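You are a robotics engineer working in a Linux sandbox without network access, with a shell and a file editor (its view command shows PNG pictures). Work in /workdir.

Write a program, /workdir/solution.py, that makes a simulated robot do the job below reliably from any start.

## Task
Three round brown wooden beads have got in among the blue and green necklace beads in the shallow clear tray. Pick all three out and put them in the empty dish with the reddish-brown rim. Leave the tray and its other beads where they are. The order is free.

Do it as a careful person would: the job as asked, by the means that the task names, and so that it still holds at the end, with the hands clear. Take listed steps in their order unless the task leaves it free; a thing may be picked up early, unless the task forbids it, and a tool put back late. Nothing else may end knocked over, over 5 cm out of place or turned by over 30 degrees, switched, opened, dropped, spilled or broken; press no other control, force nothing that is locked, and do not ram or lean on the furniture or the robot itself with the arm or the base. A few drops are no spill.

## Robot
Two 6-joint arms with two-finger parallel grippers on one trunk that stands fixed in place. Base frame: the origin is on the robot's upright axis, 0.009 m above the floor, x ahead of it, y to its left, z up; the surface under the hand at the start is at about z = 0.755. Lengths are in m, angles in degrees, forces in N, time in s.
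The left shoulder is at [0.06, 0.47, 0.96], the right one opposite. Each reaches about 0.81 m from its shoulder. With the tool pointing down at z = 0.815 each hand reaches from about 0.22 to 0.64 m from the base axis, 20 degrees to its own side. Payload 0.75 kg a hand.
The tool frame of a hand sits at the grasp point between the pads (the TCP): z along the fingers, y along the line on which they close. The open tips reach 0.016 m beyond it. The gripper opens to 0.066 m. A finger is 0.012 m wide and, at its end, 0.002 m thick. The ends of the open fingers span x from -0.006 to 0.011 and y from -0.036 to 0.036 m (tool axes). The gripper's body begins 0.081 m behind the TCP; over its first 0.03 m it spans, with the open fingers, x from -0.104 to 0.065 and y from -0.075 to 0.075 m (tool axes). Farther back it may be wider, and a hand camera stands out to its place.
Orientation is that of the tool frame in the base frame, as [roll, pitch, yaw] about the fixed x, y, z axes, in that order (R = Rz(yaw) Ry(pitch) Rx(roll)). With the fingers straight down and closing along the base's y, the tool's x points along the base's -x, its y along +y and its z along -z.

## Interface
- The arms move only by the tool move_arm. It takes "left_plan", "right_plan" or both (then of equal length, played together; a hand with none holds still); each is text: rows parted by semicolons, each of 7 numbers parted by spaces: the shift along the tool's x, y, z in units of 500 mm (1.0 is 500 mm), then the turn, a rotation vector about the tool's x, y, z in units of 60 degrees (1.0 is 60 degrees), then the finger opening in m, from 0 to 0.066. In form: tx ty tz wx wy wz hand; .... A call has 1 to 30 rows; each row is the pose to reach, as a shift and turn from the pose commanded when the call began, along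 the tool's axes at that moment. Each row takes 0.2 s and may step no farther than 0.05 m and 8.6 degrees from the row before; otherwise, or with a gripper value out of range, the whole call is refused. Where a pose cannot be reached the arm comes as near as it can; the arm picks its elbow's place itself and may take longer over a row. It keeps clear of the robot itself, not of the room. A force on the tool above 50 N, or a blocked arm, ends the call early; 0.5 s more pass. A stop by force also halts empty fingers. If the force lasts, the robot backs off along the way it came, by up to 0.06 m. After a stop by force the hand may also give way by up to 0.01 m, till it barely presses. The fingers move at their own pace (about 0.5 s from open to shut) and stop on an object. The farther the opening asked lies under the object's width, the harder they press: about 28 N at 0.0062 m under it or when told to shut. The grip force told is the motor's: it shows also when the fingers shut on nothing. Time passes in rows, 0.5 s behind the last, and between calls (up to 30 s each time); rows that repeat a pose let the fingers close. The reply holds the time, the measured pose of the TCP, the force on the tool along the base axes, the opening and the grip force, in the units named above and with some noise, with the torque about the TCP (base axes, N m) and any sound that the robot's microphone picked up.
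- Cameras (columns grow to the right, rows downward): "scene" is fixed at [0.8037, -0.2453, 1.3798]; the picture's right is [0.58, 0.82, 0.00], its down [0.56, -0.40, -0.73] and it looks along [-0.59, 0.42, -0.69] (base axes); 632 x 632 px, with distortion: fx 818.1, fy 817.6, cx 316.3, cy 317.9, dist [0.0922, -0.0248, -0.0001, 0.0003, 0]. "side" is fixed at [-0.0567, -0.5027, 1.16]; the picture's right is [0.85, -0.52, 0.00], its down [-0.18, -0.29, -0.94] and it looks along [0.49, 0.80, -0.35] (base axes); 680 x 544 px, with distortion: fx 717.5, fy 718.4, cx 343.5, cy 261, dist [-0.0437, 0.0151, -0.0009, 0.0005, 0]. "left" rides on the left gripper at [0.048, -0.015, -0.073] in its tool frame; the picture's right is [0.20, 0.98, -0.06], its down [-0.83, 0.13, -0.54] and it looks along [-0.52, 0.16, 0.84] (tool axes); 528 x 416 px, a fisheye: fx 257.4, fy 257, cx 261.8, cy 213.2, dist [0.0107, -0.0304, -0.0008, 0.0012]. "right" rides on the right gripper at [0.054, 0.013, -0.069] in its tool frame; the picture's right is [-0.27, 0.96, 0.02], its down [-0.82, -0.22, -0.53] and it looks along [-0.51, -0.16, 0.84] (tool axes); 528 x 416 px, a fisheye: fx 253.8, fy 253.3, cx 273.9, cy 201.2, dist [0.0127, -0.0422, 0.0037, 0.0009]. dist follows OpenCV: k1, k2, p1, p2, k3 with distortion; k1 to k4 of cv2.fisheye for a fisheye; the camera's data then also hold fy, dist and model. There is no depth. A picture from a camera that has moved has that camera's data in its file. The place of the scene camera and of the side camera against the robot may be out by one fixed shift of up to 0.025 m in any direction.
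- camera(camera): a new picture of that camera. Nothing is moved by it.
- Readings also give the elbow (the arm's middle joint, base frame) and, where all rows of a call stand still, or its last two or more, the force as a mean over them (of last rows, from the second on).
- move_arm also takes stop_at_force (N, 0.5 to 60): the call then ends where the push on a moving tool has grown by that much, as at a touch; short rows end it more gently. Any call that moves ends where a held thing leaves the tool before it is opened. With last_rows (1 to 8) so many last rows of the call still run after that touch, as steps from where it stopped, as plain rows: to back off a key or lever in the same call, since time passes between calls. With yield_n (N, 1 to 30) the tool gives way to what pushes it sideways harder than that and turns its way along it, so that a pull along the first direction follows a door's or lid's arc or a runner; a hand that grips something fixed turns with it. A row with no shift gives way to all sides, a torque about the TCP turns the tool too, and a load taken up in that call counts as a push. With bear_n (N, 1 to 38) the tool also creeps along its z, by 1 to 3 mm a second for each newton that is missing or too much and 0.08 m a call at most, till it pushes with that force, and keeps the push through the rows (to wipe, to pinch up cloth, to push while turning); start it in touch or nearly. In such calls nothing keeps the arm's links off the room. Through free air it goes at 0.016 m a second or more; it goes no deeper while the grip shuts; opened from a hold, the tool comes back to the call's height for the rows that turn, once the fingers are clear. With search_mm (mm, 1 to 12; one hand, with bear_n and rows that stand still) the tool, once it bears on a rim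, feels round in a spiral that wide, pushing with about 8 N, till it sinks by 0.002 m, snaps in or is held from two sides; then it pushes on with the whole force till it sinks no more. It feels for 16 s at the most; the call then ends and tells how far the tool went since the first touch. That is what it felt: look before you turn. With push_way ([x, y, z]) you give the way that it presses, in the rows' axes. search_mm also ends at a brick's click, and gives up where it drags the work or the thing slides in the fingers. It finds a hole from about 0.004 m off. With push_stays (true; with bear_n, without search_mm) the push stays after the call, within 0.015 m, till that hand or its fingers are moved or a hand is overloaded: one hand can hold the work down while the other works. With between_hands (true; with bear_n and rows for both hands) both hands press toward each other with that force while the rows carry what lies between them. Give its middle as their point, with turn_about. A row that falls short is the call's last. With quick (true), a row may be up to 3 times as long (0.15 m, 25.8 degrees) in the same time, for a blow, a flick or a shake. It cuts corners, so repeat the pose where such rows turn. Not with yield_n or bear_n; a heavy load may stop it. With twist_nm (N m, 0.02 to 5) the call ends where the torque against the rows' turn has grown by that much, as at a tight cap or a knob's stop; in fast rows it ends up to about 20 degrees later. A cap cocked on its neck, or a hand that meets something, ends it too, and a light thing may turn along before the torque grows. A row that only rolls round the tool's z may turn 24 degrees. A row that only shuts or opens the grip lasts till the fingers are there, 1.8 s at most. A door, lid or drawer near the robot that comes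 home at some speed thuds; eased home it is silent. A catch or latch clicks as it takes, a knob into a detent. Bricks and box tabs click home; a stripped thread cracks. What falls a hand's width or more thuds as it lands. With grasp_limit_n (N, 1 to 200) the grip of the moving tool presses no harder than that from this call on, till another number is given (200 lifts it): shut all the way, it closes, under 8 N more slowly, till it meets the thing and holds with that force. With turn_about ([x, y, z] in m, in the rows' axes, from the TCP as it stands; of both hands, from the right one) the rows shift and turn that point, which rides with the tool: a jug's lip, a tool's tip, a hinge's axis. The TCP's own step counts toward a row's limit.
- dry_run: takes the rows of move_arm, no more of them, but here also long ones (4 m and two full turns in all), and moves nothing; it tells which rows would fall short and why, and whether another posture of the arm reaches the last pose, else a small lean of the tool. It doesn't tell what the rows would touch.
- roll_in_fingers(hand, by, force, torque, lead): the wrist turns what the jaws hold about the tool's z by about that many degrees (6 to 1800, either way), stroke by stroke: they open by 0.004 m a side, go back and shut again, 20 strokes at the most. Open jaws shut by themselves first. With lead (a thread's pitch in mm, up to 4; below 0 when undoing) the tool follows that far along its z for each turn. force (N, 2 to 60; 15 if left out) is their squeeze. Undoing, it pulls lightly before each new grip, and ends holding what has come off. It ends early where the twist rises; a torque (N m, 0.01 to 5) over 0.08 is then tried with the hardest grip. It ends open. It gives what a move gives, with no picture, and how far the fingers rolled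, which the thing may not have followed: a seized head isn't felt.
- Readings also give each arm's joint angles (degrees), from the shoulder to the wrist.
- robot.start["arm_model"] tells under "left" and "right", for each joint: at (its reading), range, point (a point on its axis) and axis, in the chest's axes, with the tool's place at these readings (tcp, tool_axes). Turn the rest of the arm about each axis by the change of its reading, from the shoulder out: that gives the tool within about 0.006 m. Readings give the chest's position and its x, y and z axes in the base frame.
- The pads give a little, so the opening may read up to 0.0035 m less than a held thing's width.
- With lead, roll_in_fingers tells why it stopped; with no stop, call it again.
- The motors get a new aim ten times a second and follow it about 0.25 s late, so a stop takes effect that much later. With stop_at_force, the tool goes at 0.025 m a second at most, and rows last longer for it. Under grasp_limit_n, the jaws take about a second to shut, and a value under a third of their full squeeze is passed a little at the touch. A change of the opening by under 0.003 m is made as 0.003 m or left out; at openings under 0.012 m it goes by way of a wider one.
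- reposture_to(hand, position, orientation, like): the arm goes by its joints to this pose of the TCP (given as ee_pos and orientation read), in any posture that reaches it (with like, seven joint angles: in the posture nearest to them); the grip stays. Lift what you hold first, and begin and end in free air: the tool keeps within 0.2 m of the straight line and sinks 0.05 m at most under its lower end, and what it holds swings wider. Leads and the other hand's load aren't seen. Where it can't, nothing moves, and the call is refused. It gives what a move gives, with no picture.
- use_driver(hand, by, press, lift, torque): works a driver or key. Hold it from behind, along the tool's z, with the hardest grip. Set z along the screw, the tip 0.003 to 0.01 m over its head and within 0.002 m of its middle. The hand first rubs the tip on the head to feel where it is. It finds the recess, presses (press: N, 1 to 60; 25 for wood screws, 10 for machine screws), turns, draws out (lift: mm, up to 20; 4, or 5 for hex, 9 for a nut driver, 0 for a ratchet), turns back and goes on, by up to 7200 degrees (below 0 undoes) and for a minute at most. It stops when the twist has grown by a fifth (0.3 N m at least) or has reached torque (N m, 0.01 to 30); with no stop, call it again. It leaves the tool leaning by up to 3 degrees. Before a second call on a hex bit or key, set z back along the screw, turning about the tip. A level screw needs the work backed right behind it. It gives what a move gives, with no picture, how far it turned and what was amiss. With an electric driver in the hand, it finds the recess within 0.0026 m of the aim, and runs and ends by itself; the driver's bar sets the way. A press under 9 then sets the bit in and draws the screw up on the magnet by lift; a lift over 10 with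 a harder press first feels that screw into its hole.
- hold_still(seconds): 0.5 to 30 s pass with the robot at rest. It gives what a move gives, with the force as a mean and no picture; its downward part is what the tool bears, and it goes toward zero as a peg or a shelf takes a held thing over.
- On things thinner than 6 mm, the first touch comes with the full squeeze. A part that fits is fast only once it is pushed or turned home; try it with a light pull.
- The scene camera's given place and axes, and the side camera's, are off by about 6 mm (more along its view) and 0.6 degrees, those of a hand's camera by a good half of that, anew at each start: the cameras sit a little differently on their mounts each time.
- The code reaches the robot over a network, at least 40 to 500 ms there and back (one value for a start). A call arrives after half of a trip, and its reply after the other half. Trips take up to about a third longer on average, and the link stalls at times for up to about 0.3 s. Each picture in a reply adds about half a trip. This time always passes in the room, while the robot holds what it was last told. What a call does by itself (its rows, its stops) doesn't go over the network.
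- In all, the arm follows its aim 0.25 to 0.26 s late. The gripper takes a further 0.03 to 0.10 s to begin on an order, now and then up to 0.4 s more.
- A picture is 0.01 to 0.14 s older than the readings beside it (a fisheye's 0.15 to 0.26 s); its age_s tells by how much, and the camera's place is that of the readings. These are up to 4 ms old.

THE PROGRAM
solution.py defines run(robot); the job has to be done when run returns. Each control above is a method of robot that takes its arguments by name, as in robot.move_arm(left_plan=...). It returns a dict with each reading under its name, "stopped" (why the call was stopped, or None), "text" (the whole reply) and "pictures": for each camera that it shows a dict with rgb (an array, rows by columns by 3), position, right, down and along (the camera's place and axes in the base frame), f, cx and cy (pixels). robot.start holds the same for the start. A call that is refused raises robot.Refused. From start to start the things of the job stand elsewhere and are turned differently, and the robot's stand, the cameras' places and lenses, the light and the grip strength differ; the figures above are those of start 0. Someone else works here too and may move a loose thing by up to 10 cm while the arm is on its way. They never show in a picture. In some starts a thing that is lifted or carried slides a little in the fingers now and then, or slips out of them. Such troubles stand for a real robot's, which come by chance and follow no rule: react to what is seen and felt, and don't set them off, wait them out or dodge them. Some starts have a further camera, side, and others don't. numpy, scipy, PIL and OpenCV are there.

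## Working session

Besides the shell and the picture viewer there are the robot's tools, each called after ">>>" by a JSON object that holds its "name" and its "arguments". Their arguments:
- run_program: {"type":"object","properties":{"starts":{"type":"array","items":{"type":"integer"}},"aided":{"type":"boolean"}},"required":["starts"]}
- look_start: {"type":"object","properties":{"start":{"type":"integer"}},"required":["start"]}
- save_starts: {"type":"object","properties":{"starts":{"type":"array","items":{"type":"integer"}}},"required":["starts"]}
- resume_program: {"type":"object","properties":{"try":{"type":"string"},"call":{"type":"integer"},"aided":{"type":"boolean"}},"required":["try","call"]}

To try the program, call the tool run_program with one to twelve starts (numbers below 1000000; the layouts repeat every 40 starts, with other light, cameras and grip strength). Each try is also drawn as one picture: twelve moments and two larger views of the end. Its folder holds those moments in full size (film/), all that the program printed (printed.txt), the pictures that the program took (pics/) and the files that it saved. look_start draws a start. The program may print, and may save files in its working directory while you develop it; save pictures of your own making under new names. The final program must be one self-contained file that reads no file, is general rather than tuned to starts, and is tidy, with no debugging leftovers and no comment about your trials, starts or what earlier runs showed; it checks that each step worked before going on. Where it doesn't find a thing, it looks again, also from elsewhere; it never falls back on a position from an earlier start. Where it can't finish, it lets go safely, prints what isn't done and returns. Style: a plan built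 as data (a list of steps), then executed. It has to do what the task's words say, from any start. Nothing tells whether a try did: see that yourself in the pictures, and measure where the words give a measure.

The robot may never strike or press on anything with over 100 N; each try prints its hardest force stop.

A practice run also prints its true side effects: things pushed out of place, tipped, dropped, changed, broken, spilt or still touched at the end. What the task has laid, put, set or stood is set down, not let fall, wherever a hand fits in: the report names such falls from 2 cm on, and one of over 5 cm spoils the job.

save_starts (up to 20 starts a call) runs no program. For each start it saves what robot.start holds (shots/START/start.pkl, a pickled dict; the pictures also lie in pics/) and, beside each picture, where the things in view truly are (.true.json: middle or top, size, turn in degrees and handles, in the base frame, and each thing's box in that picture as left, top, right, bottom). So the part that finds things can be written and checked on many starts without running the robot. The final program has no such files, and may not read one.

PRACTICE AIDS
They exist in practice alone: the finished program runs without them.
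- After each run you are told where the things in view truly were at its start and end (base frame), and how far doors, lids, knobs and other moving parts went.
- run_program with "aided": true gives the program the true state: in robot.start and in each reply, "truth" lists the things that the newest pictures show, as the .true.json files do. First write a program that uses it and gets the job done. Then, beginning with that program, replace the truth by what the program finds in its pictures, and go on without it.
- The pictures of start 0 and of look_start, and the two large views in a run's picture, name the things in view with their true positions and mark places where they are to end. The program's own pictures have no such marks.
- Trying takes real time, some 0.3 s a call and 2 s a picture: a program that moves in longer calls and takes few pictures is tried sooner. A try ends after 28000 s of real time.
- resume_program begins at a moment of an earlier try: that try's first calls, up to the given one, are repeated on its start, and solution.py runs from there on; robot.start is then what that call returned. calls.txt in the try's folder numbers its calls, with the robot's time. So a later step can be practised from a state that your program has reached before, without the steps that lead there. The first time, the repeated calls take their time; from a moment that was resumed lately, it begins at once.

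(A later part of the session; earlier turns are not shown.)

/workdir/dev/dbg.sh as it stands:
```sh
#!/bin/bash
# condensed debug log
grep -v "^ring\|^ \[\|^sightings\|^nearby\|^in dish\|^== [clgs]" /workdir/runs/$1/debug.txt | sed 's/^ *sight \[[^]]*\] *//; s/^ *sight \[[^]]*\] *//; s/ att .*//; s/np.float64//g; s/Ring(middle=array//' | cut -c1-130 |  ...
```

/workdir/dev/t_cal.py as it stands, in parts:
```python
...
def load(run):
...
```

>>> {"name": "run_program", "arguments": {"starts": [400127,400327,820004,821223,822409,823632]}}

```text
start 400127: the program ran to its end; ended at 295 s after 162 calls; force stops 0; side effects: none; picture: runs/042_start400127/film.png
truly, at the start (base frame, m): wooden bead middle [0.772, 0.266, 0.852], turned 93.0 degrees; sorting dish top [0.482, 0.067, 0.846], turned -92.0 degrees; wooden bead middle [0.729, 0.255, 0.852], turned -165.0 degrees; wooden bead middle [0.717, 0.286, 0.852], turned 109.0 degrees; bead tray middle [0.746, 0.261, 0.85], turned 92.0 degrees; sorting dish middle [0.482, 0.067, 0.855], turned -92.0 degrees; faceted bead middle [0.608, -0.053, 0.848], turned 38.0 degrees; speckled bead middle [0.608, -0.072, 0.849], turned 112.0 degrees; pearl bead middle [0.618, -0.05, 0.848], turned 75.0 degrees; crystal bead middle [0.624, -0.064, 0.848], turned 112.0 degrees; oval bead middle [0.628, -0.082, 0.851], turned 1.0 degrees; pearl bead middle [0.629, -0.051, 0.848], turned 48.0 degrees; faceted bead middle [0.629, -0.094, 0.849], turned 38.0 degrees; pearl bead middle [0.632, -0.059, 0.848], turned -26.0 degrees; speckled bead middle [0.632, -0.07, 0.849], turned 75.0 degrees; crystal bead middle [0.638, -0.078, 0.848], turned 75.0 degrees
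truly, at the end (base frame, m): wooden bead middle [0.462, 0.057, 0.856], turned 54.0 degrees; sorting dish top [0.486, 0.062, 0.846], turned -92.0 degrees; wooden bead middle [0.488, 0.086, 0.856], turned 174.0 degrees; wooden bead middle [0.501, 0.047, 0.856], turned 68.0 degrees; bead tray middle [0.745, 0.26, 0.85], turned 93.0 degrees; tare key of the scale middle [0.509, 0.574, 0.862], slid to -0.0 (shut 0.0, open 0.002); power key of the scale middle [0.502, 0.649, 0.862], slid to -0.0 (shut 0.0, open 0.002); bead scale middle [0.554, 0.616, 0.854], turned -84.0 degrees
truly, parts that move: tare key of the scale slides from 0 (shut) to 2 (open) mm: -0 at the start, -0 to -0 on the way, -0 at the end; power key of the scale slides from 0 (shut) to 2 (open) mm: -0 at the start, -0 to -0 on the way, -0 at the end
Done: all three wooden beads lie in the dish.
SUMMARY calls 163 time 295.3 cpu 24 []

start 400327: the program ran to its end; ended at 383 s after 220 calls; force stops 0; side effects: none; picture: runs/042_start400327/film.png
truly, at the start (base frame, m): wooden bead middle [0.772, 0.266, 0.852], turned 93.0 degrees; sorting dish top [0.482, 0.067, 0.846], turned -92.0 degrees; wooden bead middle [0.729, 0.255, 0.852], turned -165.0 degrees; wooden bead middle [0.717, 0.286, 0.852], turned 109.0 degrees; bead tray middle [0.746, 0.261, 0.85], turned 92.0 degrees; sorting dish middle [0.482, 0.067, 0.855], turned -92.0 degrees; faceted bead middle [0.608, -0.053, 0.848], turned 38.0 degrees; speckled bead middle [0.608, -0.072, 0.849], turned 112.0 degrees; pearl bead middle [0.617, -0.059, 0.848], turned 122.0 degrees; pearl bead middle [0.618, -0.05, 0.848], turned 75.0 degrees; crystal bead middle [0.624, -0.064, 0.848], turned 112.0 degrees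; pearl bead middle [0.629, -0.051, 0.848], turned 48.0 degrees; oval bead middle [0.628, -0.082, 0.851], turned 1.0 degrees; pearl bead middle [0.632, -0.059, 0.848], turned -26.0 degrees; speckled bead middle [0.632, -0.07, 0.849], turned 75.0 degrees; pearl bead middle [0.639, -0.063, 0.848], turned 112.0 degrees
truly, at the end (base frame, m): wooden bead middle [0.496, 0.051, 0.856], turned 43.0 degrees; sorting dish top [0.484, 0.065, 0.846], turned -92.0 degrees; wooden bead middle [0.464, 0.065, 0.856], turned 174.0 degrees; wooden bead middle [0.486, 0.091, 0.856], turned 50.0 degrees; bead tray middle [0.746, 0.261, 0.85], turned 92.0 degrees; tare key of the scale middle [0.509, 0.574, 0.862], slid to -0.0 (shut 0.0, open 0.002); power key of the scale middle [0.502, 0.649, 0.862], slid to -0.0 (shut 0.0, open 0.002); bead scale middle [0.554, 0.616, 0.854], turned -84.0 degrees
truly, parts that move: tare key of the scale slides from 0 (shut) to 2 (open) mm: -0 at the start, -0 to -0 on the way, -0 at the end; power key of the scale slides from 0 (shut) to 2 (open) mm: -0 at the start, -0 to -0 on the way, -0 at the end
Done: all three wooden beads lie in the dish.
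SUMMARY calls 221 time 383.1 cpu 36 ['48 lift: the tray came up with the bead', '76 lift: the tray came up with the bead']

start 820004: the program ran to its end; ended at 297 s after 164 calls; force stops 0; side effects: none; picture: runs/042_start820004/film.png
truly, at the start (base frame, m): wooden bead middle [0.667, 0.123, 0.796], turned 11.0 degrees; sorting dish top [0.458, -0.067, 0.789], turned 42.0 degrees; wooden bead middle [0.651, 0.081, 0.796], turned 130.0 degrees; wooden bead middle [0.632, 0.097, 0.796], turned 130.0 degrees; bead tray middle [0.656, 0.099, 0.793], turned 147.0 degrees; sorting dish middle [0.458, -0.067, 0.799], turned 42.0 degrees; large pearl bead middle [0.563, 0.26, 0.795], turned 0.0 degrees; large pearl bead middle [0.568, 0.282, 0.795], turned -37.0 degrees; large pearl bead middle [0.572, 0.27, 0.795], turned 74.0 degrees; pearl dish middle [0.578, 0.272, 0.798], turned -111.0 degrees; large pearl bead middle [0.576, 0.292, 0.795], turned 0.0 degrees; large pearl bead middle [0.58, 0.28, 0.795], turned -138.0 degrees; large pearl bead middle [0.585, 0.267, 0.795], turned -175.0 degrees; large pearl bead middle [0.588, 0.255, 0.795], turned 148.0 degrees
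truly, at the end (base frame, m): wooden bead middle [0.447, -0.053, 0.798], turned -92.0 degrees; sorting dish top [0.457, -0.067, 0.789], turned 42.0 degrees; wooden bead middle [0.478, -0.064, 0.799], turned 148.0 degrees; wooden bead middle [0.454, -0.091, 0.799], turned 144.0 degrees; bead tray middle [0.66, 0.097, 0.793], turned 145.0 degrees; power key of the scale middle [0.564, 0.52, 0.805], slid to -0.0 (shut 0.0, open 0.002)
truly, parts that move: power key of the scale slides from 0 (shut) to 2 (open) mm: -0 at the start, -0 to -0 on the way, -0 at the end
Done: all three wooden beads lie in the dish.
SUMMARY calls 165 time 296.6 cpu 23 []

start 821223: the program ran to its end; ended at 397 s after 173 calls; force stops 0; side effects: none; picture: runs/042_start821223/film.png
truly, at the start (base frame, m): wooden bead middle [0.414, 0.462, 0.751], turned 130.0 degrees; sorting dish top [0.326, 0.174, 0.746], turned 138.0 degrees; wooden bead middle [0.414, 0.421, 0.751], turned -34.0 degrees; wooden bead middle [0.393, 0.428, 0.751], turned 152.0 degrees; bead tray middle [0.412, 0.437, 0.749], turned 169.0 degrees; speckled bead middle [0.379, 0.466, 0.748], turned 100.0 degrees; crystal bead middle [0.372, 0.487, 0.746], turned -125.0 degrees; pearl bead middle [0.385, 0.473, 0.747], turned 161.0 degrees; crystal bead middle [0.383, 0.451, 0.747], turned 165.0 degrees; speckled bead middle [0.391, 0.467, 0.748], turned 69.0 degrees; small crystal bead middle [0.384, 0.444, 0.745], turned -160.0 degrees; small crystal bead middle [0.401, 0.455, 0.745], turned 159.0 degrees; small crystal bead middle [0.401, 0.443, 0.745], turned 174.0 degrees; small crystal bead middle [0.408, 0.447, 0.745], turned 159.0 degrees; small crystal bead middle [0.416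, 0.441, 0.745], turned 155.0 degrees; small crystal bead middle [0.418, 0.436, 0.745], turned -161.0 degrees
truly, at the end (base frame, m): wooden bead middle [0.303, 0.197, 0.754], turned 11.0 degrees; sorting dish top [0.324, 0.174, 0.746], turned 136.0 degrees; wooden bead middle [0.343, 0.155, 0.754], turned -108.0 degrees; wooden bead middle [0.315, 0.168, 0.754], turned 112.0 degrees; bead tray middle [0.412, 0.437, 0.749], turned 169.0 degrees; speckled bead middle [0.379, 0.466, 0.748], turned 99.0 degrees; crystal bead middle [0.372, 0.487, 0.746], turned -125.0 degrees; crystal bead middle [0.383, 0.451, 0.747], turned 165.0 degrees; pearl bead middle [0.385, 0.473, 0.747], turned 161.0 degrees; speckled bead middle [0.391, 0.467, 0.748], turned 70.0 degrees; small crystal bead middle [0.384, 0.444, 0.745], turned -160.0 degrees; small crystal bead middle [0.401, 0.455, 0.745], turned 158.0 degrees; small crystal bead middle [0.401, 0.443, 0.745], turned 173.0 degrees; small crystal bead middle [0.408, 0.447, 0.745], turned 159.0 degrees; small crystal bead middle [0.416, 0.441, 0.745], turned 155.0 degrees; small crystal bead middle [0.418, 0.436, 0.745], turned -161.0 degrees
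Done: all three wooden beads lie in the dish.
SUMMARY calls 174 time 397.1 cpu 25 []

start 822409: the program ran to its end; ended at 313 s after 169 calls; force stops 0; side effects: none; picture: runs/042_start822409/film.png
truly, at the start (base frame, m): wooden bead middle [0.665, 0.192, 0.879], turned -2.0 degrees; sorting dish top [0.376, 0.006, 0.873], turned 155.0 degrees; wooden bead middle [0.645, 0.232, 0.879], turned 24.0 degrees; wooden bead middle [0.67, 0.245, 0.879], turned -159.0 degrees; bead tray middle [0.654, 0.216, 0.877], turned 15.0 degrees; sorting dish middle [0.376, 0.006, 0.882], turned 155.0 degrees; pearl bead middle [0.529, -0.159, 0.875], turned -41.0 degrees; speckled bead middle [0.537, -0.152, 0.876], turned 60.0 degrees; pearl bead middle [0.532, -0.168, 0.875], turned -115.0 degrees; pearl bead middle [0.538, -0.162, 0.875], turned 97.0 degrees; faceted bead middle [0.532, -0.182, 0.876], turned -14.0 degrees; pearl bead middle [0.546, -0.155, 0.875], turned 134.0 degrees; oval bead middle [0.542, -0.174, 0.878], turned -51.0 degrees; pearl bead middle [0.546, -0.164, 0.875], turned 171.0 degrees; crystal bead middle [0.554, -0.159, 0.875], turned 60.0 degrees; speckled bead middle [0.554, -0.169, 0.876], turned 23.0 degrees
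truly, at the end (base frame, m): wooden bead middle [0.389, -0.007, 0.883], turned 21.0 degrees; sorting dish top [0.378, 0.004, 0.873], turned 155.0 degrees; wooden bead middle [0.352, -0.001, 0.883], turned -69.0 degrees; wooden bead middle [0.384, 0.024, 0.883], turned -144.0 degrees; bead tray middle [0.654, 0.216, 0.877], turned 15.0 degrees; tare key of the scale middle [0.517, 0.563, 0.889], slid to -0.0 (shut 0.0, open 0.002); bead scale middle [0.581, 0.562, 0.881], turned -129.0 degrees; power key of the scale middle [0.566, 0.623, 0.889], slid to -0.0 (shut 0.0, open 0.002); large pearl bead middle [0.601, 0.389, 0.88], turned 63.0 degrees
truly, parts that move: tare key of the scale slides from 0 (shut) to 2 (open) mm: -0 at the start, -0 to -0 on the way, -0 at the end; power key of the scale slides from 0 (shut) to 2 (open) mm: -0 at the start, -0 to -0 on the way, -0 at the end
Done: all three wooden beads lie in the dish.
SUMMARY calls 170 time 312.9 cpu 22 []

start 823632: the program ran to its end; ended at 318 s after 171 calls; force stops 0; side effects: none; picture: runs/042_start823632/film.png
truly, at the start (base frame, m): wooden bead middle [0.539, 0.198, 0.736], turned 179.0 degrees; sorting dish top [0.374, -0.142, 0.73], turned 166.0 degrees; wooden bead middle [0.559, 0.16, 0.736], turned -178.0 degrees; wooden bead middle [0.521, 0.143, 0.736], turned -73.0 degrees; bead tray middle [0.549, 0.175, 0.734], turned -164.0 degrees; large pearl bead middle [0.433, 0.26, 0.736], turned -8.0 degrees; large pearl bead middle [0.443, 0.268, 0.736], turned 66.0 degrees; large pearl bead middle [0.456, 0.251, 0.736], turned 140.0 degrees; large pearl bead middle [0.441, 0.28, 0.736], turned -45.0 degrees; large pearl bead middle [0.455,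 0.264, 0.736], turned 177.0 degrees; pearl dish middle [0.449, 0.269, 0.738], turned -119.0 degrees; large pearl bead middle [0.452, 0.276, 0.736], turned -146.0 degrees; large pearl bead middle [0.467, 0.259, 0.736], turned -82.0 degrees; large pearl bead middle [0.45, 0.288, 0.736], turned -8.0 degrees; large pearl bead middle [0.464, 0.272, 0.736], turned -45.0 degrees; sorting dish middle [0.374, -0.142, 0.739], turned 166.0 degrees
truly, at the end (base frame, m): wooden bead middle [0.372, -0.163, 0.739], turned -142.0 degrees; sorting dish top [0.378, -0.144, 0.73], turned 166.0 degrees; wooden bead middle [0.396, -0.142, 0.739], turned 161.0 degrees; wooden bead middle [0.362, -0.119, 0.739], turned -160.0 degrees; bead tray middle [0.549, 0.174, 0.734], turned -164.0 degrees; power key of the scale middle [0.368, 0.501, 0.746], slid to -0.0 (shut 0.0, open 0.002); tare key of the scale middle [0.389, 0.43, 0.746], slid to -0.0 (shut 0.0, open 0.002); bead scale middle [0.425, 0.479, 0.738], turned -74.0 degrees; tweezers middle [0.511, -0.378, 0.731], turned -17.0 degrees; leaf of the tweezers middle [0.506, -0.371, 0.731], turned to -0.0 degrees (shut 0.0, open 5.0); large pearl bead middle [0.45, 0.288, 0.736], turned -8.0 degrees; large pearl bead middle [0.441, 0.28, 0.736], turned -45.0 degrees; pearl bead middle [0.477, -0.302, 0.731], turned -136.0 degrees; large pearl bead middle [0.462, 0.284, 0.736], turned -82.0 degrees; large pearl bead middle [0.452, 0.276, 0.736], turned -146.0 degrees; large pearl bead middle [0.443, 0.268, 0.736], turned 66.0 degrees
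truly, parts that move: leaf of the tweezers turns from 0 (shut) to 5 (open) degrees: -0 at the start, -0 to -0 on the way, -0 at the end; tare key of the scale slides from 0 (shut) to 2 (open) mm: -0 at the start, -0 to -0 on the way, -0 at the end; power key of the scale slides from 0 (shut) to 2 (open) mm: -0 at the start, -0 to -0 on the way, -0 at the end
Done: all three wooden beads lie in the dish.
SUMMARY calls 172 time 317.8 cpu 23 []
```

```bash
cd /workdir/dev; ./dbg.sh 042_start400327 | cut -c1-260 | sed -n 1,75p; python - <<'E'
import pickle,cv2,numpy as np
L=pickle.load(open('/workdir/runs/042_start400327/log.pkl','rb'))
idx=[i for i,(k,kw,r) in enumerate(L) if k=='cam' and (41<=i<=48 or 69<=i<=76)]; print(idx)
ims=[]
for i in idx:
    im=list(L[i][2]['pictures'].values())[0]['rgb'][:,:,::-1]; im=cv2.resize(im[60:320,110:420].copy(),None,fx=1.65,fy=1.65,interpolation=cv2.INTER_CUBIC); cv2.putText(im,str(i),(5,20),0,0.7,(0,0,255),2); ims.append(im)
n=len(ims)//2
cv2.imwrite('lift_400327.png',np.vstack([np.hstack(ims[:n]),np.hstack(ims[n:2*n])]))
E
```

```text
group [0.7383 0.2714 0.868 ] dish ([0.478, 0.074, 0.883]), radius=(0.057199999999999994), score=0.7061511874198914)
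arm left [(0.737), (1.035)]
finger fits [[ 0.9535 -1.935  -2.0325  4.9214  2.2401 -0.6177]
fit [[0.725  0.2545 0.855 ]
== inspect the dish 17
dish [0.4789 0.0663 0.866 ] scatter 0.16
fit [[0.7249 0.2547 0.8553]
tray score 0.60 small 21
grasp cost 3.71 [ 31.5135   2.7735 -29.4361] [2.9415 0.     0.8904] open 22.8
grasp cost 1.87 [ 26.0589  -0.0837 -14.432 ] [3.     0.     0.1893] open 25.7
grasp cost 2.03 [ 43.9708   9.4933 -11.7325] [2.1903 0.     0.1242] open 27.1
room [1.1, 9.3, 4.9]
0.03 [-1.4 -0.9 -0.7] 0.015 [-1.3 -0.6 -0.5] 0.015 [0.4 0.2 0.1] 0.007 [ 0.2 0. -0.6] 0.0 [-1.1 -0.3 -0.1] gap 18.3
rose 0.25
lift: the tray came up with the bead
== recover 48
fit [[0.7253 0.2547 0.8544]
tray score 0.58 small 21
grasp cost 3.10 [ 31.7082   3.53   -30.612 ] [3.     0.     0.8717] open 23.5
grasp cost 1.78 [ 27.7454   6.4791 -17.5797] [ 2.9593  0.     -0.4343] open 27.1
grasp cost 2.36 [ 44.0279   9.5912 -11.3305] [1.9943 0.     0.5052] open 27.4
room [1.8, 7.3, 4.7]
0.03 [2.8 2.2 1.8] 0.015 [-1.9 1. -0.4] 0.015 [ 0.9 -0.6 -0.2] 0.007 [-1.4 -1. 0.1] 0.0 [ 0.4 0.5 -0.6] gap 18.3
rose 0.21
lift: the tray came up with the bead
== recover 76
fit [[0.7152 0.2874 0.8556]
tray score 0.60 small 18
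grasp cost 2.77 [ 27.2451  10.307  -19.1333] [ 3.      0.     -0.0575] open 26.9
grasp cost 2.58 [ 31.6416  -0.6029 -26.2624] [2.9842 0.     0.585 ] open 23.9
grasp cost 2.05 [ 43.6248  10.2133 -11.3552] [1.8841 0.     0.056 ] open 26.8
room [2.2, 2.7, 4.4]
0.03 [-2.3 -0.5 -0.1] 0.015 [-1. 0.5 0.5] 0.007 [ 0.1 0.6 -1.4] 0.0 [-0.7 -0.7 -0.1] gap 18.3
rose -0.28
spot [ 18.5599 -18.5599 -11.332 ] [14. -0.  0.]
5.1 3.7 3.7 3.4 dish [0.479  0.0663 0.8671] scatter 0.07
fit [[0.7248 0.2545 0.855 ]
tray score 0.59 small 17
grasp cost 2.59 [ 32.1095 -10.1543  10.3808] [3.     0.     0.7654] open 24.1
grasp cost 2.57 [ 27.2654  10.9117 -19.9795] [ 3.      0.     -0.4987] open 25.2
room [1.6, 13.5, 7.4]
0.03 [-1.5 -0.1 -1.3] 0.015 [-1.9 -0.3 1.4] 0.015 [-0.1 -0. -0.2] 0.007 [-1.1 0.4 -1.1] 0.0 [ 1.3 -1.4 0.7] gap 18.0
rose 0.14
spot [  7.3242  17.6822 -11.3402] [ 8. -0. -0.]
7.1 4.0 3.6 3.6 3.5 dish [0.4781 0.0672 0.8677] scatter 0.30
fit [[0.725  0.2547 0.8553]] w 19.54 [-0.2013 -0.5055  0.5334  0.8062  0.8126 -0.9985] [-0.4467  0.0567 -0.014 ] scatter 0.18
tray score 0.64 small 16
grasp cost 1.30 [ 35.0714 -17.1032   4.6998] [2.6607 0.     0.1332] open 26.6
room [3.2, 3.0, 1000.0]
0.03 [-1.2 -1.3 0.7] 0.015 [-1.3 0.2 -1.6] 0.015 [0.9 0.7 0.2] 0.007 [-1.8 -0.7 -0. ] 0.007 [ 2.1 -0.8 -0.8] 0.007 [-1.8 -0.3 -3.1] 0.0 [3. 0.4 3.7] 0.0 [-1.4 0.5 -0.2] gap 18.6
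rose 0.05
spot [-17.5693  -7.2774 -11.2286] [8. 0. 0.]
6.8 2.8 2.5 0.4 0.5 0.3 dish [0.4809 0.0646 0.8662] scatter 0.15
== withdraw 217
Done: all three wooden beads lie in the dish.
[42, 44, 46, 70, 72, 74]
```

View /workdir/dev/lift_400327.png

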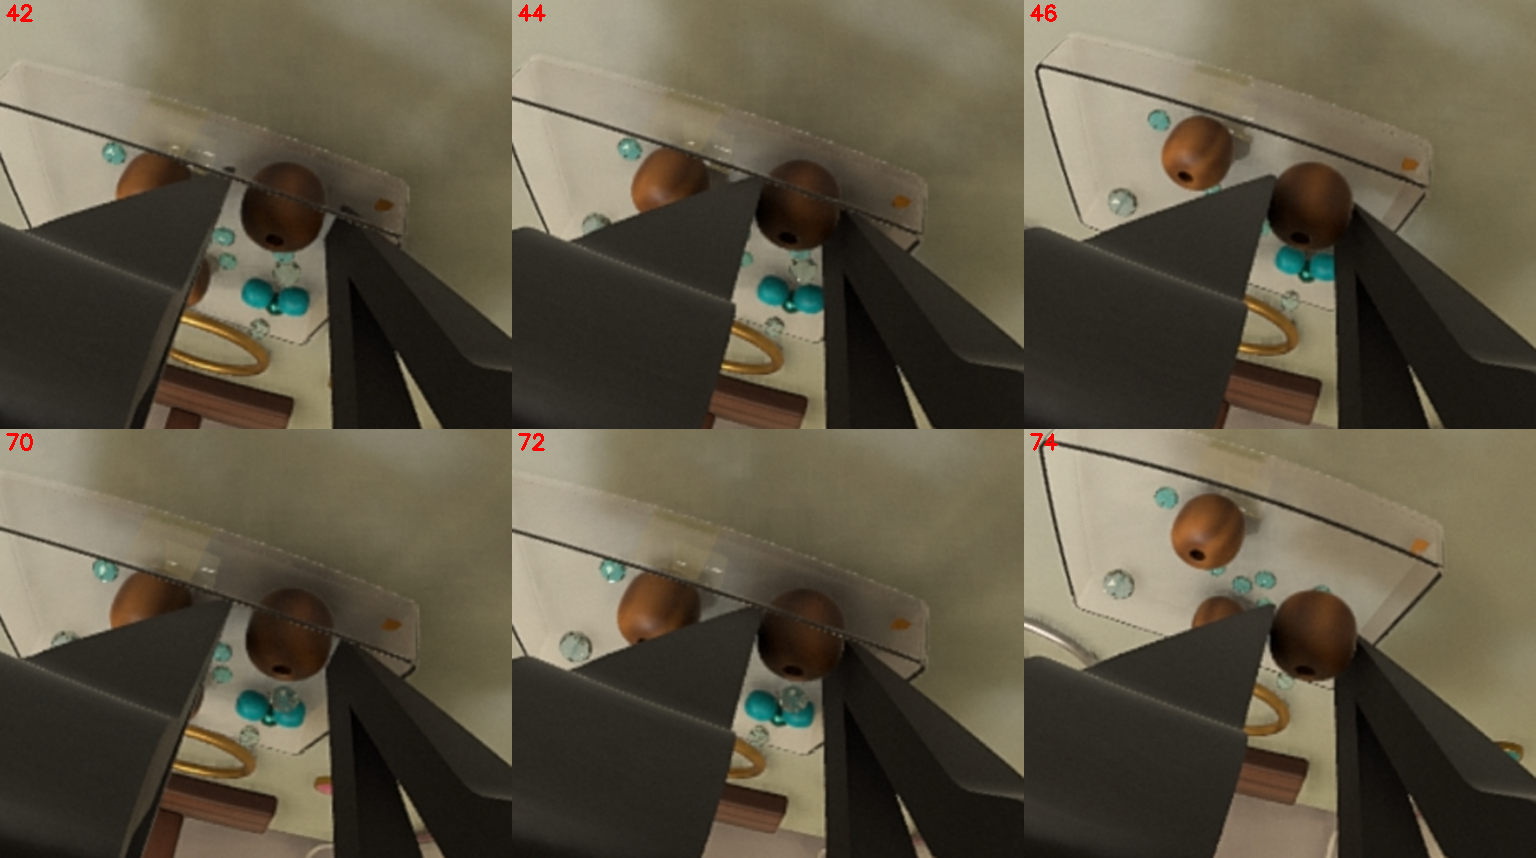

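```bash
cd /workdir/dev; cat mk_lift.py t_lift3.py; ls lf | wc -l; ls lf | head -50 | tr '\n' ' '; grep -ah "^rose" /workdir/runs/*/debug.txt | awk '{print $2}' | sort -g | tr '\n' ' '; echo; grep -al "tray came up" /workdir/runs/*/printed.txt; cat replay.py
```

```text
import sys,pickle,os
import replay, numpy as np
os.makedirs('lf',exist_ok=True)
for run in sys.argv[1:]:
    m,f=replay.load(run); out=[]; looks=[]
    ol=m.Arm.look
    def look(self):
        v=ol(self); looks.append((f.i,v.place.copy(),v.axes.copy(),tuple(self.pinch()),f.L[f.i][2]['pictures'][self.hand],[t for t in f.L[f.i][2].get('truth',[]) if 'tray' in str(t)])); return v
    m.Arm.look=look
    olift=m.lift
    def lift(job):
        n=len(looks)
        try: olift(job)
        finally: out.append(dict(looks=looks[n:],pinch=bool(m.DEV.get('pinch')),bead=job.grasp.bead,width=job.width,gap=job.arm.gap,tray=tuple(job.tray),small=job.small_beads))
    m.lift=lift
    replay.play(m,f)
    pickle.dump(out,open(f'lf/{run}.pkl','wb')); print(run,len(out),flush=True)
from t_lift2 import *
for h in (-0.003,-0.005):
  for span in (0.05,0.06):
    P=[(pos,[blend([v],blueness,d['bead']+h*UP,span,0.001).astype(np.float32) for v in (a,b,b.at(Pose(a.place,a.axes)))]) for pos,a,b,d in cases]
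    for th in (0.0,0.2,0.33):
      for k in (5,):
        r=[]
        for pos,ims in P:
            A,B,C=[np.maximum(x-th,0) for x in ims]
            s,al=[cv2.matchTemplate(A,X[k:-k,k:-k],cv2.TM_CCORR).max()/(np.linalg.norm(A)*np.linalg.norm(X)+5) for X in (B,C)]
            r.append((pos,al-s,(A*A).sum()))
        r=np.array(r); print(h,span,th,k,'pos',np.round(np.sort(r[r[:,0]>0,1])[:4],2),'neg',np.round(np.sort(r[r[:,0]==0,1])[-4:],2),np.sort(r[:,2])[[0,1,2,3,-1]].round(),flush=True)
6
026_start104.pkl 026_start333333.pkl 026_start47.pkl 026_start68012.pkl 026_start700004.pkl 026_start700032.pkl -0.80 -0.76 -0.75 -0.68 -0.68 -0.68 -0.65 -0.65 -0.64 -0.63 -0.63 -0.61 -0.60 -0.60 -0.60 -0.59 -0.59 -0.59 -0.59 -0.59 -0.58 -0.58 -0.58 -0.58 -0.57 -0.57 -0.57 -0.57 -0.56 -0.56 -0.55 -0.55 -0.55 -0.52 -0.52 -0.52 -0.52 -0.52 -0.52 -0.52 -0.51 -0.51 -0.49 -0.49 -0.47 -0.47 -0.46 -0.46 -0.45 -0.45 -0.45 -0.45 -0.44 -0.43 -0.43 -0.43 -0.43 -0.43 -0.41 -0.40 -0.40 -0.40 -0.40 -0.40 -0.40 -0.39 -0.39 -0.39 -0.39 -0.38 -0.37 -0.37 -0.36 -0.36 -0.36 -0.35 -0.35 -0.35 -0.35 -0.34 -0.34 -0.34 -0.33 -0.31 -0.31 -0.30 -0.30 -0.30 -0.29 -0.29 -0.29 -0.29 -0.28 -0.28 -0.28 -0.27 -0.26 -0.25 -0.25 -0.24 -0.24 -0.24 -0.22 -0.21 -0.21 -0.21 -0.21 -0.19 -0.19 -0.19 -0.19 -0.18 -0.18 -0.17 -0.17 -0.16 -0.15 -0.15 -0.14 -0.14 -0.14 -0.13 -0.12 -0.12 -0.12 -0.10 -0.10 -0.10 -0.09 -0.09 -0.08 -0.08 -0.08 -0.08 -0.07 -0.07 -0.07 -0.06 -0.06 -0.05 -0.04 -0.03 -0.03 -0.01 -0.01 -0.01 -0.01 -0.00 -0.00 0.00 0.00 0.01 0.02 0.04 0.04 0.05 0.05 0.05 0.07 0.09 0.10 0.14 0.21 0.25 0.43 0.48 0.52 0.53 0.53 0.54 0.55 0.61 0.76 
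/workdir/runs/026_start104/printed.txt
/workdir/runs/026_start333333/printed.txt
/workdir/runs/026_start47/printed.txt
/workdir/runs/026_start68012/printed.txt
/workdir/runs/026_start700032/printed.txt
/workdir/runs/027_start150030/printed.txt
/workdir/runs/027_start20417/printed.txt
/workdir/runs/027_start4242/printed.txt
/workdir/runs/027_start700032/printed.txt
/workdir/runs/042_start400327/printed.txt
import pickle,importlib.util,io,contextlib,os
class Done(Exception): pass
class Fake:
    class Refused(Exception): pass
    def __init__(s,L): s.L,s.i,s.start=L,0,L[0][2]
    def nxt(s,k):
        s.i+=1
        if s.i>=len(s.L) or s.L[s.i][0]!=k: raise Done(s.i)
        return s.L[s.i][2]
    def move_arm(s,**kw): return s.nxt('move')
    def camera(s,**kw): return s.nxt('cam')
def load(run):
    sp=importlib.util.spec_from_file_location('m',f'/workdir/runs/{run}/solution.py'); m=importlib.util.module_from_spec(sp); sp.loader.exec_module(m)
    m.dev_grasp=lambda *a:None
    return m,Fake(pickle.load(open(f'/workdir/runs/{run}/log.pkl','rb')))
def play(m,f):
    try:
        with contextlib.redirect_stdout(io.StringIO()): m.real_run(f)
    except Done as e: print('diverged',e,len(f.L))
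```

```bash
cd /workdir/dev; cat t_lift2.py | head -30; R=$(grep -al "^rose" /workdir/runs/*/debug.txt | cut -d/ -f4); echo $R | wc -w; (time (echo $R | tr ' ' '\n' | sort -r | OMP_NUM_THREADS=1 timeout 560 xargs -P2 -n1 python mk_lift.py)) 2>&1 | tr '\n' ';'
```

```text
import pickle,glob,sys
from sol import *
cases=[]
for p in sorted(glob.glob('lf/*.pkl')):
    for d in pickle.load(open(p,'rb')):
        if len(d['looks'])<2: continue
        a,b=[View(l[4]).at(Pose(l[1],l[2])) for l in d['looks'][:2]]
        tz=[l[5][0]['centre'][2] if l[5] else 0 for l in d['looks']]
        cases.append((tz[1]-tz[0]>0.004 and tz[0]>0,a,b,d))
def detail(s1,s2,clip):
    def f(view):
        g=np.log(view.rgb[...,0]+0.05)
        return np.clip(cv2.GaussianBlur(g,(0,0),s1)-cv2.GaussianBlur(g,(0,0),s2),-clip,clip)
    return f
def tl(s1,s2):
    def f(view):
        g=thin_lines(view)
        return cv2.GaussianBlur(g,(0,0),s1)-cv2.GaussianBlur(g,(0,0),s2)
    return f
def test(name,feat,h,span,cell,k):
    r=[]
    for pos,a,b,d in cases:
        mid=d['bead']+h*UP
        A,B,C=[blend([v],feat,mid,span,cell).astype(np.float32) for v in (a,b,b.at(Pose(a.place,a.axes)))]
        s,al=[cv2.matchTemplate(A,X[k:-k,k:-k],cv2.TM_CCOEFF_NORMED).max() for X in (B,C)]
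        r.append((pos,al-s))
    r=np.array(r); print(name,h,span,k,'pos',np.round(np.sort(r[r[:,0]>0,1])[:4],2),'neg',np.round(np.sort(r[r[:,0]==0,1])[-4:],2),flush=True)
if __name__=='__main__':
  for name,feat in (('d1.5',detail(1.5,5,0.05)),('d2.5',detail(2.5,7,0.05)),('tl1.5',tl(1.5,6)),('tl3',tl(3,10)),('blue',blueness)):
    for h in (TRAY_RIM,-0.003):
54
042_start822409 3;042_start823632 3;042_start820004 3;042_start821223 3;042_start400127 3;042_start400327 5;040_start742407 3;Traceback (most recent call last):;  File "/workdir/dev/mk_lift.py", line 5, in <module>;    m,f=replay.load(run); out=[]; looks=[];        ~~~~~~~~~~~^^^^^;  File "/workdir/dev/replay.py", line 15, in load;    return m,Fake(pickle.load(open(f'/workdir/runs/{run}/log.pkl','rb')));                              ~~~~^^^^^^^^^^^^^^^^^^^^^^^^^^^^^^^^^^^^^;FileNotFoundError: [Errno 2] No such file or directory: '/workdir/runs/036_start700032/log.pkl';Traceback (most recent call last):;  File "/workdir/dev/mk_lift.py", line 5, in <module>;    m,f=replay.load(run); out=[]; looks=[];        ~~~~~~~~~~~^^^^^;  File "/workdir/dev/replay.py", line 15, in load;    return m,Fake(pickle.load(open(f'/workdir/runs/{run}/log.pkl','rb')));                              ~~~~^^^^^^^^^^^^^^^^^^^^^^^^^^^^^^^^^^^^^;FileNotFoundError: [Errno 2] No such file or directory: '/workdir/runs/036_start700004/log.pkl';Traceback (most recent call last):;  File "/workdir/dev/mk_lift.py", line 5, in <module>;    m,f=replay.load(run); out=[]; looks=[];        ~~~~~~~~~~~^^^^^;  File "/workdir/dev/replay.py", line 15, in load;    return m,Fake(pickle.load(open(f'/workdir/runs/{run}/log.pkl','rb')));                              ~~~~^^^^^^^^^^^^^^^^^^^^^^^^^^^^^^^^^^^^^;FileNotFoundError: [Errno 2] No such file or directory: '/workdir/runs/036_start68012/log.pkl';Traceback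 (most recent call last):;  File "/workdir/dev/mk_lift.py", line 5, in <module>;    m,f=replay.load(run); out=[]; looks=[];        ~~~~~~~~~~~^^^^^;  File "/workdir/dev/replay.py", line 15, in load;    return m,Fake(pickle.load(open(f'/workdir/runs/{run}/log.pkl','rb')));                              ~~~~^^^^^^^^^^^^^^^^^^^^^^^^^^^^^^^^^^^^^;FileNotFoundError: [Errno 2] No such file or directory: '/workdir/runs/036_start540004/log.pkl';036_start810009 3;Traceback (most recent call last):;  File "/workdir/dev/mk_lift.py", line 5, in <module>;    m,f=replay.load(run); out=[]; looks=[];        ~~~~~~~~~~~^^^^^;  File "/workdir/dev/replay.py", line 15, in load;    return m,Fake(pickle.load(open(f'/workdir/runs/{run}/log.pkl','rb')));                              ~~~~^^^^^^^^^^^^^^^^^^^^^^^^^^^^^^^^^^^^^;FileNotFoundError: [Errno 2] No such file or directory: '/workdir/runs/033_start810009/log.pkl';036_start47 3;Traceback (most recent call last):;  File "/workdir/dev/mk_lift.py", line 5, in <module>;    m,f=replay.load(run); out=[]; looks=[];        ~~~~~~~~~~~^^^^^;  File "/workdir/dev/replay.py", line 15, in load;    return m,Fake(pickle.load(open(f'/workdir/runs/{run}/log.pkl','rb')));                              ~~~~^^^^^^^^^^^^^^^^^^^^^^^^^^^^^^^^^^^^^;FileNotFoundError: [Errno 2] No such file or directory: '/workdir/runs/033_start700004/log.pkl';033_start700032 3;Traceback (most recent call last):;  File "/workdir/dev/mk_lift.py", line 5, in <module>;    m,f=replay.load(run); out=[]; looks=[];        ~~~~~~~~~~~^^^^^;  File "/workdir/dev/replay.py", line 15, in load;    return m,Fake(pickle.load(open(f'/workdir/runs/{run}/log.pkl','rb')));                              ~~~~^^^^^^^^^^^^^^^^^^^^^^^^^^^^^^^^^^^^^;FileNotFoundError: [Errno 2] No such file or directory: '/workdir/runs/033_start563609/log.pkl';Traceback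 (most recent call last):;  File "/workdir/dev/mk_lift.py", line 5, in <module>;    m,f=replay.load(run); out=[]; looks=[];        ~~~~~~~~~~~^^^^^;  File "/workdir/dev/replay.py", line 15, in load;    return m,Fake(pickle.load(open(f'/workdir/runs/{run}/log.pkl','rb')));                              ~~~~^^^^^^^^^^^^^^^^^^^^^^^^^^^^^^^^^^^^^;FileNotFoundError: [Errno 2] No such file or directory: '/workdir/runs/033_start562432/log.pkl';Traceback (most recent call last):;  File "/workdir/dev/mk_lift.py", line 5, in <module>;    m,f=replay.load(run); out=[]; looks=[];        ~~~~~~~~~~~^^^^^;  File "/workdir/dev/replay.py", line 15, in load;    return m,Fake(pickle.load(open(f'/workdir/runs/{run}/log.pkl','rb')));                              ~~~~^^^^^^^^^^^^^^^^^^^^^^^^^^^^^^^^^^^^^;FileNotFoundError: [Errno 2] No such file or directory: '/workdir/runs/033_start561204/log.pkl';Traceback (most recent call last):;  File "/workdir/dev/mk_lift.py", line 5, in <module>;    m,f=replay.load(run); out=[]; looks=[];        ~~~~~~~~~~~^^^^^;  File "/workdir/dev/replay.py", line 15, in load;    return m,Fake(pickle.load(open(f'/workdir/runs/{run}/log.pkl','rb')));                              ~~~~^^^^^^^^^^^^^^^^^^^^^^^^^^^^^^^^^^^^^;FileNotFoundError: [Errno 2] No such file or directory: '/workdir/runs/033_start540004/log.pkl';Traceback (most recent call last):;  File "/workdir/dev/mk_lift.py", line 5, in <module>;    m,f=replay.load(run); out=[]; looks=[];        ~~~~~~~~~~~^^^^^;  File "/workdir/dev/replay.py", line 15, in load;    return m,Fake(pickle.load(open(f'/workdir/runs/{run}/log.pkl','rb')));                              ~~~~^^^^^^^^^^^^^^^^^^^^^^^^^^^^^^^^^^^^^;FileNotFoundError: [Errno 2] No such file or directory: '/workdir/runs/032_start540004/log.pkl';Traceback (most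 recent call last):;  File "/workdir/dev/mk_lift.py", line 5, in <module>;    m,f=replay.load(run); out=[]; looks=[];        ~~~~~~~~~~~^^^^^;  File "/workdir/dev/replay.py", line 15, in load;    return m,Fake(pickle.load(open(f'/workdir/runs/{run}/log.pkl','rb')));                              ~~~~^^^^^^^^^^^^^^^^^^^^^^^^^^^^^^^^^^^^^;FileNotFoundError: [Errno 2] No such file or directory: '/workdir/runs/030_start343657/log.pkl';Traceback (most recent call last):;  File "/workdir/dev/mk_lift.py", line 5, in <module>;    m,f=replay.load(run); out=[]; looks=[];        ~~~~~~~~~~~^^^^^;  File "/workdir/dev/replay.py", line 15, in load;    return m,Fake(pickle.load(open(f'/workdir/runs/{run}/log.pkl','rb')));                              ~~~~^^^^^^^^^^^^^^^^^^^^^^^^^^^^^^^^^^^^^;FileNotFoundError: [Errno 2] No such file or directory: '/workdir/runs/030_start332416/log.pkl';Traceback (most recent call last):;  File "/workdir/dev/mk_lift.py", line 5, in <module>;    m,f=replay.load(run); out=[]; looks=[];        ~~~~~~~~~~~^^^^^;  File "/workdir/dev/replay.py", line 15, in load;    return m,Fake(pickle.load(open(f'/workdir/runs/{run}/log.pkl','rb')));                              ~~~~^^^^^^^^^^^^^^^^^^^^^^^^^^^^^^^^^^^^^;FileNotFoundError: [Errno 2] No such file or directory: '/workdir/runs/030_start321173/log.pkl';Traceback (most recent call last):;  File "/workdir/dev/mk_lift.py", line 5, in <module>;    m,f=replay.load(run); out=[]; looks=[];        ~~~~~~~~~~~^^^^^;  File "/workdir/dev/replay.py", line 15, in load;    return m,Fake(pickle.load(open(f'/workdir/runs/{run}/log.pkl','rb')));                              ~~~~^^^^^^^^^^^^^^^^^^^^^^^^^^^^^^^^^^^^^;FileNotFoundError: [Errno 2] No such file or directory: '/workdir/runs/030_start309932/log.pkl';033_start560004 3;030_start298691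 3;030_start276208 3;030_start287450 3;Traceback (most recent call last):;  File "/workdir/dev/mk_lift.py", line 5, in <module>;    m,f=replay.load(run); out=[]; looks=[];        ~~~~~~~~~~~^^^^^;  File "/workdir/dev/replay.py", line 15, in load;    return m,Fake(pickle.load(open(f'/workdir/runs/{run}/log.pkl','rb')));                              ~~~~^^^^^^^^^^^^^^^^^^^^^^^^^^^^^^^^^^^^^;FileNotFoundError: [Errno 2] No such file or directory: '/workdir/runs/030_start264966/log.pkl';Traceback (most recent call last):;  File "/workdir/dev/mk_lift.py", line 5, in <module>;    m,f=replay.load(run); out=[]; looks=[];        ~~~~~~~~~~~^^^^^;  File "/workdir/dev/replay.py", line 15, in load;    return m,Fake(pickle.load(open(f'/workdir/runs/{run}/log.pkl','rb')));                              ~~~~^^^^^^^^^^^^^^^^^^^^^^^^^^^^^^^^^^^^^;FileNotFoundError: [Errno 2] No such file or directory: '/workdir/runs/030_start253725/log.pkl';Traceback (most recent call last):;  File "/workdir/dev/mk_lift.py", line 5, in <module>;    m,f=replay.load(run); out=[]; looks=[];        ~~~~~~~~~~~^^^^^;  File "/workdir/dev/replay.py", line 15, in load;    return m,Fake(pickle.load(open(f'/workdir/runs/{run}/log.pkl','rb')));                              ~~~~^^^^^^^^^^^^^^^^^^^^^^^^^^^^^^^^^^^^^;FileNotFoundError: [Errno 2] No such file or directory: '/workdir/runs/030_start242483/log.pkl';Traceback (most recent call last):;  File "/workdir/dev/mk_lift.py", line 5, in <module>;    m,f=replay.load(run); out=[]; looks=[];        ~~~~~~~~~~~^^^^^;  File "/workdir/dev/replay.py", line 15, in load;    return m,Fake(pickle.load(open(f'/workdir/runs/{run}/log.pkl','rb')));                              ~~~~^^^^^^^^^^^^^^^^^^^^^^^^^^^^^^^^^^^^^;FileNotFoundError: [Errno 2] No such file or directory: '/workdir/runs/030_start231241/log.pkl';Traceback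 (most recent call last):;  File "/workdir/dev/mk_lift.py", line 5, in <module>;    m,f=replay.load(run); out=[]; looks=[];        ~~~~~~~~~~~^^^^^;  File "/workdir/dev/replay.py", line 15, in load;    return m,Fake(pickle.load(open(f'/workdir/runs/{run}/log.pkl','rb')));                              ~~~~^^^^^^^^^^^^^^^^^^^^^^^^^^^^^^^^^^^^^;FileNotFoundError: [Errno 2] No such file or directory: '/workdir/runs/030_start220000/log.pkl';Traceback (most recent call last):;  File "/workdir/dev/mk_lift.py", line 5, in <module>;    m,f=replay.load(run); out=[]; looks=[];        ~~~~~~~~~~~^^^^^;  File "/workdir/dev/replay.py", line 15, in load;    return m,Fake(pickle.load(open(f'/workdir/runs/{run}/log.pkl','rb')));                              ~~~~^^^^^^^^^^^^^^^^^^^^^^^^^^^^^^^^^^^^^;FileNotFoundError: [Errno 2] No such file or directory: '/workdir/runs/029_start810047/log.pkl';Traceback (most recent call last):;  File "/workdir/dev/mk_lift.py", line 5, in <module>;    m,f=replay.load(run); out=[]; looks=[];        ~~~~~~~~~~~^^^^^;  File "/workdir/dev/replay.py", line 15, in load;    return m,Fake(pickle.load(open(f'/workdir/runs/{run}/log.pkl','rb')));                              ~~~~^^^^^^^^^^^^^^^^^^^^^^^^^^^^^^^^^^^^^;FileNotFoundError: [Errno 2] No such file or directory: '/workdir/runs/029_start810042/log.pkl';Traceback (most recent call last):;  File "/workdir/dev/mk_lift.py", line 5, in <module>;    m,f=replay.load(run); out=[]; looks=[];        ~~~~~~~~~~~^^^^^;  File "/workdir/dev/replay.py", line 15, in load;    return m,Fake(pickle.load(open(f'/workdir/runs/{run}/log.pkl','rb')));                              ~~~~^^^^^^^^^^^^^^^^^^^^^^^^^^^^^^^^^^^^^;FileNotFoundError: [Errno 2] No such file or directory: '/workdir/runs/029_start810039/log.pkl';Traceback (most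 recent call last):;  File "/workdir/dev/mk_lift.py", line 5, in <module>;    m,f=replay.load(run); out=[]; looks=[];        ~~~~~~~~~~~^^^^^;  File "/workdir/dev/replay.py", line 15, in load;    return m,Fake(pickle.load(open(f'/workdir/runs/{run}/log.pkl','rb')));                              ~~~~^^^^^^^^^^^^^^^^^^^^^^^^^^^^^^^^^^^^^;FileNotFoundError: [Errno 2] No such file or directory: '/workdir/runs/029_start810036/log.pkl';Traceback (most recent call last):;  File "/workdir/dev/mk_lift.py", line 5, in <module>;    m,f=replay.load(run); out=[]; looks=[];        ~~~~~~~~~~~^^^^^;  File "/workdir/dev/replay.py", line 15, in load;    return m,Fake(pickle.load(open(f'/workdir/runs/{run}/log.pkl','rb')));                              ~~~~^^^^^^^^^^^^^^^^^^^^^^^^^^^^^^^^^^^^^;FileNotFoundError: [Errno 2] No such file or directory: '/workdir/runs/029_start810033/log.pkl';Traceback (most recent call last):;  File "/workdir/dev/mk_lift.py", line 5, in <module>;    m,f=replay.load(run); out=[]; looks=[];        ~~~~~~~~~~~^^^^^;  File "/workdir/dev/replay.py", line 15, in load;    return m,Fake(pickle.load(open(f'/workdir/runs/{run}/log.pkl','rb')));                              ~~~~^^^^^^^^^^^^^^^^^^^^^^^^^^^^^^^^^^^^^;FileNotFoundError: [Errno 2] No such file or directory: '/workdir/runs/029_start810031/log.pkl';Traceback (most recent call last):;  File "/workdir/dev/mk_lift.py", line 5, in <module>;    m,f=replay.load(run); out=[]; looks=[];        ~~~~~~~~~~~^^^^^;  File "/workdir/dev/replay.py", line 15, in load;    return m,Fake(pickle.load(open(f'/workdir/runs/{run}/log.pkl','rb')));                              ~~~~^^^^^^^^^^^^^^^^^^^^^^^^^^^^^^^^^^^^^;FileNotFoundError: [Errno 2] No such file or directory: '/workdir/runs/029_start810026/log.pkl';029_start810064 3;029_start810021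 3;Traceback (most recent call last):;  File "/workdir/dev/mk_lift.py", line 5, in <module>;    m,f=replay.load(run); out=[]; looks=[];        ~~~~~~~~~~~^^^^^;  File "/workdir/dev/replay.py", line 15, in load;    return m,Fake(pickle.load(open(f'/workdir/runs/{run}/log.pkl','rb')));                              ~~~~^^^^^^^^^^^^^^^^^^^^^^^^^^^^^^^^^^^^^;FileNotFoundError: [Errno 2] No such file or directory: '/workdir/runs/029_start810009/log.pkl';Traceback (most recent call last):;  File "/workdir/dev/mk_lift.py", line 5, in <module>;    m,f=replay.load(run); out=[]; looks=[];        ~~~~~~~~~~~^^^^^;  File "/workdir/dev/replay.py", line 15, in load;    return m,Fake(pickle.load(open(f'/workdir/runs/{run}/log.pkl','rb')));                              ~~~~^^^^^^^^^^^^^^^^^^^^^^^^^^^^^^^^^^^^^;FileNotFoundError: [Errno 2] No such file or directory: '/workdir/runs/029_start700032/log.pkl';Traceback (most recent call last):;  File "/workdir/dev/mk_lift.py", line 5, in <module>;    m,f=replay.load(run); out=[]; looks=[];        ~~~~~~~~~~~^^^^^;  File "/workdir/dev/replay.py", line 15, in load;    return m,Fake(pickle.load(open(f'/workdir/runs/{run}/log.pkl','rb')));                              ~~~~^^^^^^^^^^^^^^^^^^^^^^^^^^^^^^^^^^^^^;FileNotFoundError: [Errno 2] No such file or directory: '/workdir/runs/028_start700032/log.pkl';Traceback (most recent call last):;  File "/workdir/dev/mk_lift.py", line 5, in <module>;    m,f=replay.load(run); out=[]; looks=[];        ~~~~~~~~~~~^^^^^;  File "/workdir/dev/replay.py", line 15, in load;    return m,Fake(pickle.load(open(f'/workdir/runs/{run}/log.pkl','rb')));                              ~~~~^^^^^^^^^^^^^^^^^^^^^^^^^^^^^^^^^^^^^;FileNotFoundError: [Errno 2] No such file or directory: '/workdir/runs/028_start700018/log.pkl';Traceback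 (most recent call last):;  File "/workdir/dev/mk_lift.py", line 5, in <module>;    m,f=replay.load(run); out=[]; looks=[];        ~~~~~~~~~~~^^^^^;  File "/workdir/dev/replay.py", line 15, in load;    return m,Fake(pickle.load(open(f'/workdir/runs/{run}/log.pkl','rb')));                              ~~~~^^^^^^^^^^^^^^^^^^^^^^^^^^^^^^^^^^^^^;FileNotFoundError: [Errno 2] No such file or directory: '/workdir/runs/028_start700004/log.pkl';Traceback (most recent call last):;  File "/workdir/dev/mk_lift.py", line 5, in <module>;    m,f=replay.load(run); out=[]; looks=[];        ~~~~~~~~~~~^^^^^;  File "/workdir/dev/replay.py", line 15, in load;    return m,Fake(pickle.load(open(f'/workdir/runs/{run}/log.pkl','rb')));                              ~~~~^^^^^^^^^^^^^^^^^^^^^^^^^^^^^^^^^^^^^;FileNotFoundError: [Errno 2] No such file or directory: '/workdir/runs/028_start452204/log.pkl';Traceback (most recent call last):;  File "/workdir/dev/mk_lift.py", line 5, in <module>;    m,f=replay.load(run); out=[]; looks=[];        ~~~~~~~~~~~^^^^^;  File "/workdir/dev/replay.py", line 15, in load;    return m,Fake(pickle.load(open(f'/workdir/runs/{run}/log.pkl','rb')));                              ~~~~^^^^^^^^^^^^^^^^^^^^^^^^^^^^^^^^^^^^^;FileNotFoundError: [Errno 2] No such file or directory: '/workdir/runs/027_start700032/log.pkl';Traceback (most recent call last):;  File "/workdir/dev/mk_lift.py", line 5, in <module>;    m,f=replay.load(run); out=[]; looks=[];        ~~~~~~~~~~~^^^^^;  File "/workdir/dev/replay.py", line 15, in load;    return m,Fake(pickle.load(open(f'/workdir/runs/{run}/log.pkl','rb')));                              ~~~~^^^^^^^^^^^^^^^^^^^^^^^^^^^^^^^^^^^^^;FileNotFoundError: [Errno 2] No such file or directory: '/workdir/runs/027_start4242/log.pkl';Traceback (most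 recent call last):;  File "/workdir/dev/mk_lift.py", line 5, in <module>;    m,f=replay.load(run); out=[]; looks=[];        ~~~~~~~~~~~^^^^^;  File "/workdir/dev/replay.py", line 15, in load;    return m,Fake(pickle.load(open(f'/workdir/runs/{run}/log.pkl','rb')));                              ~~~~^^^^^^^^^^^^^^^^^^^^^^^^^^^^^^^^^^^^^;FileNotFoundError: [Errno 2] No such file or directory: '/workdir/runs/027_start20417/log.pkl';Traceback (most recent call last):;  File "/workdir/dev/mk_lift.py", line 5, in <module>;    m,f=replay.load(run); out=[]; looks=[];        ~~~~~~~~~~~^^^^^;  File "/workdir/dev/replay.py", line 15, in load;    return m,Fake(pickle.load(open(f'/workdir/runs/{run}/log.pkl','rb')));                              ~~~~^^^^^^^^^^^^^^^^^^^^^^^^^^^^^^^^^^^^^;FileNotFoundError: [Errno 2] No such file or directory: '/workdir/runs/027_start150030/log.pkl';029_start810015 3;;real	3m4.528s;user	5m48.478s;sys	0m5.689s;
```

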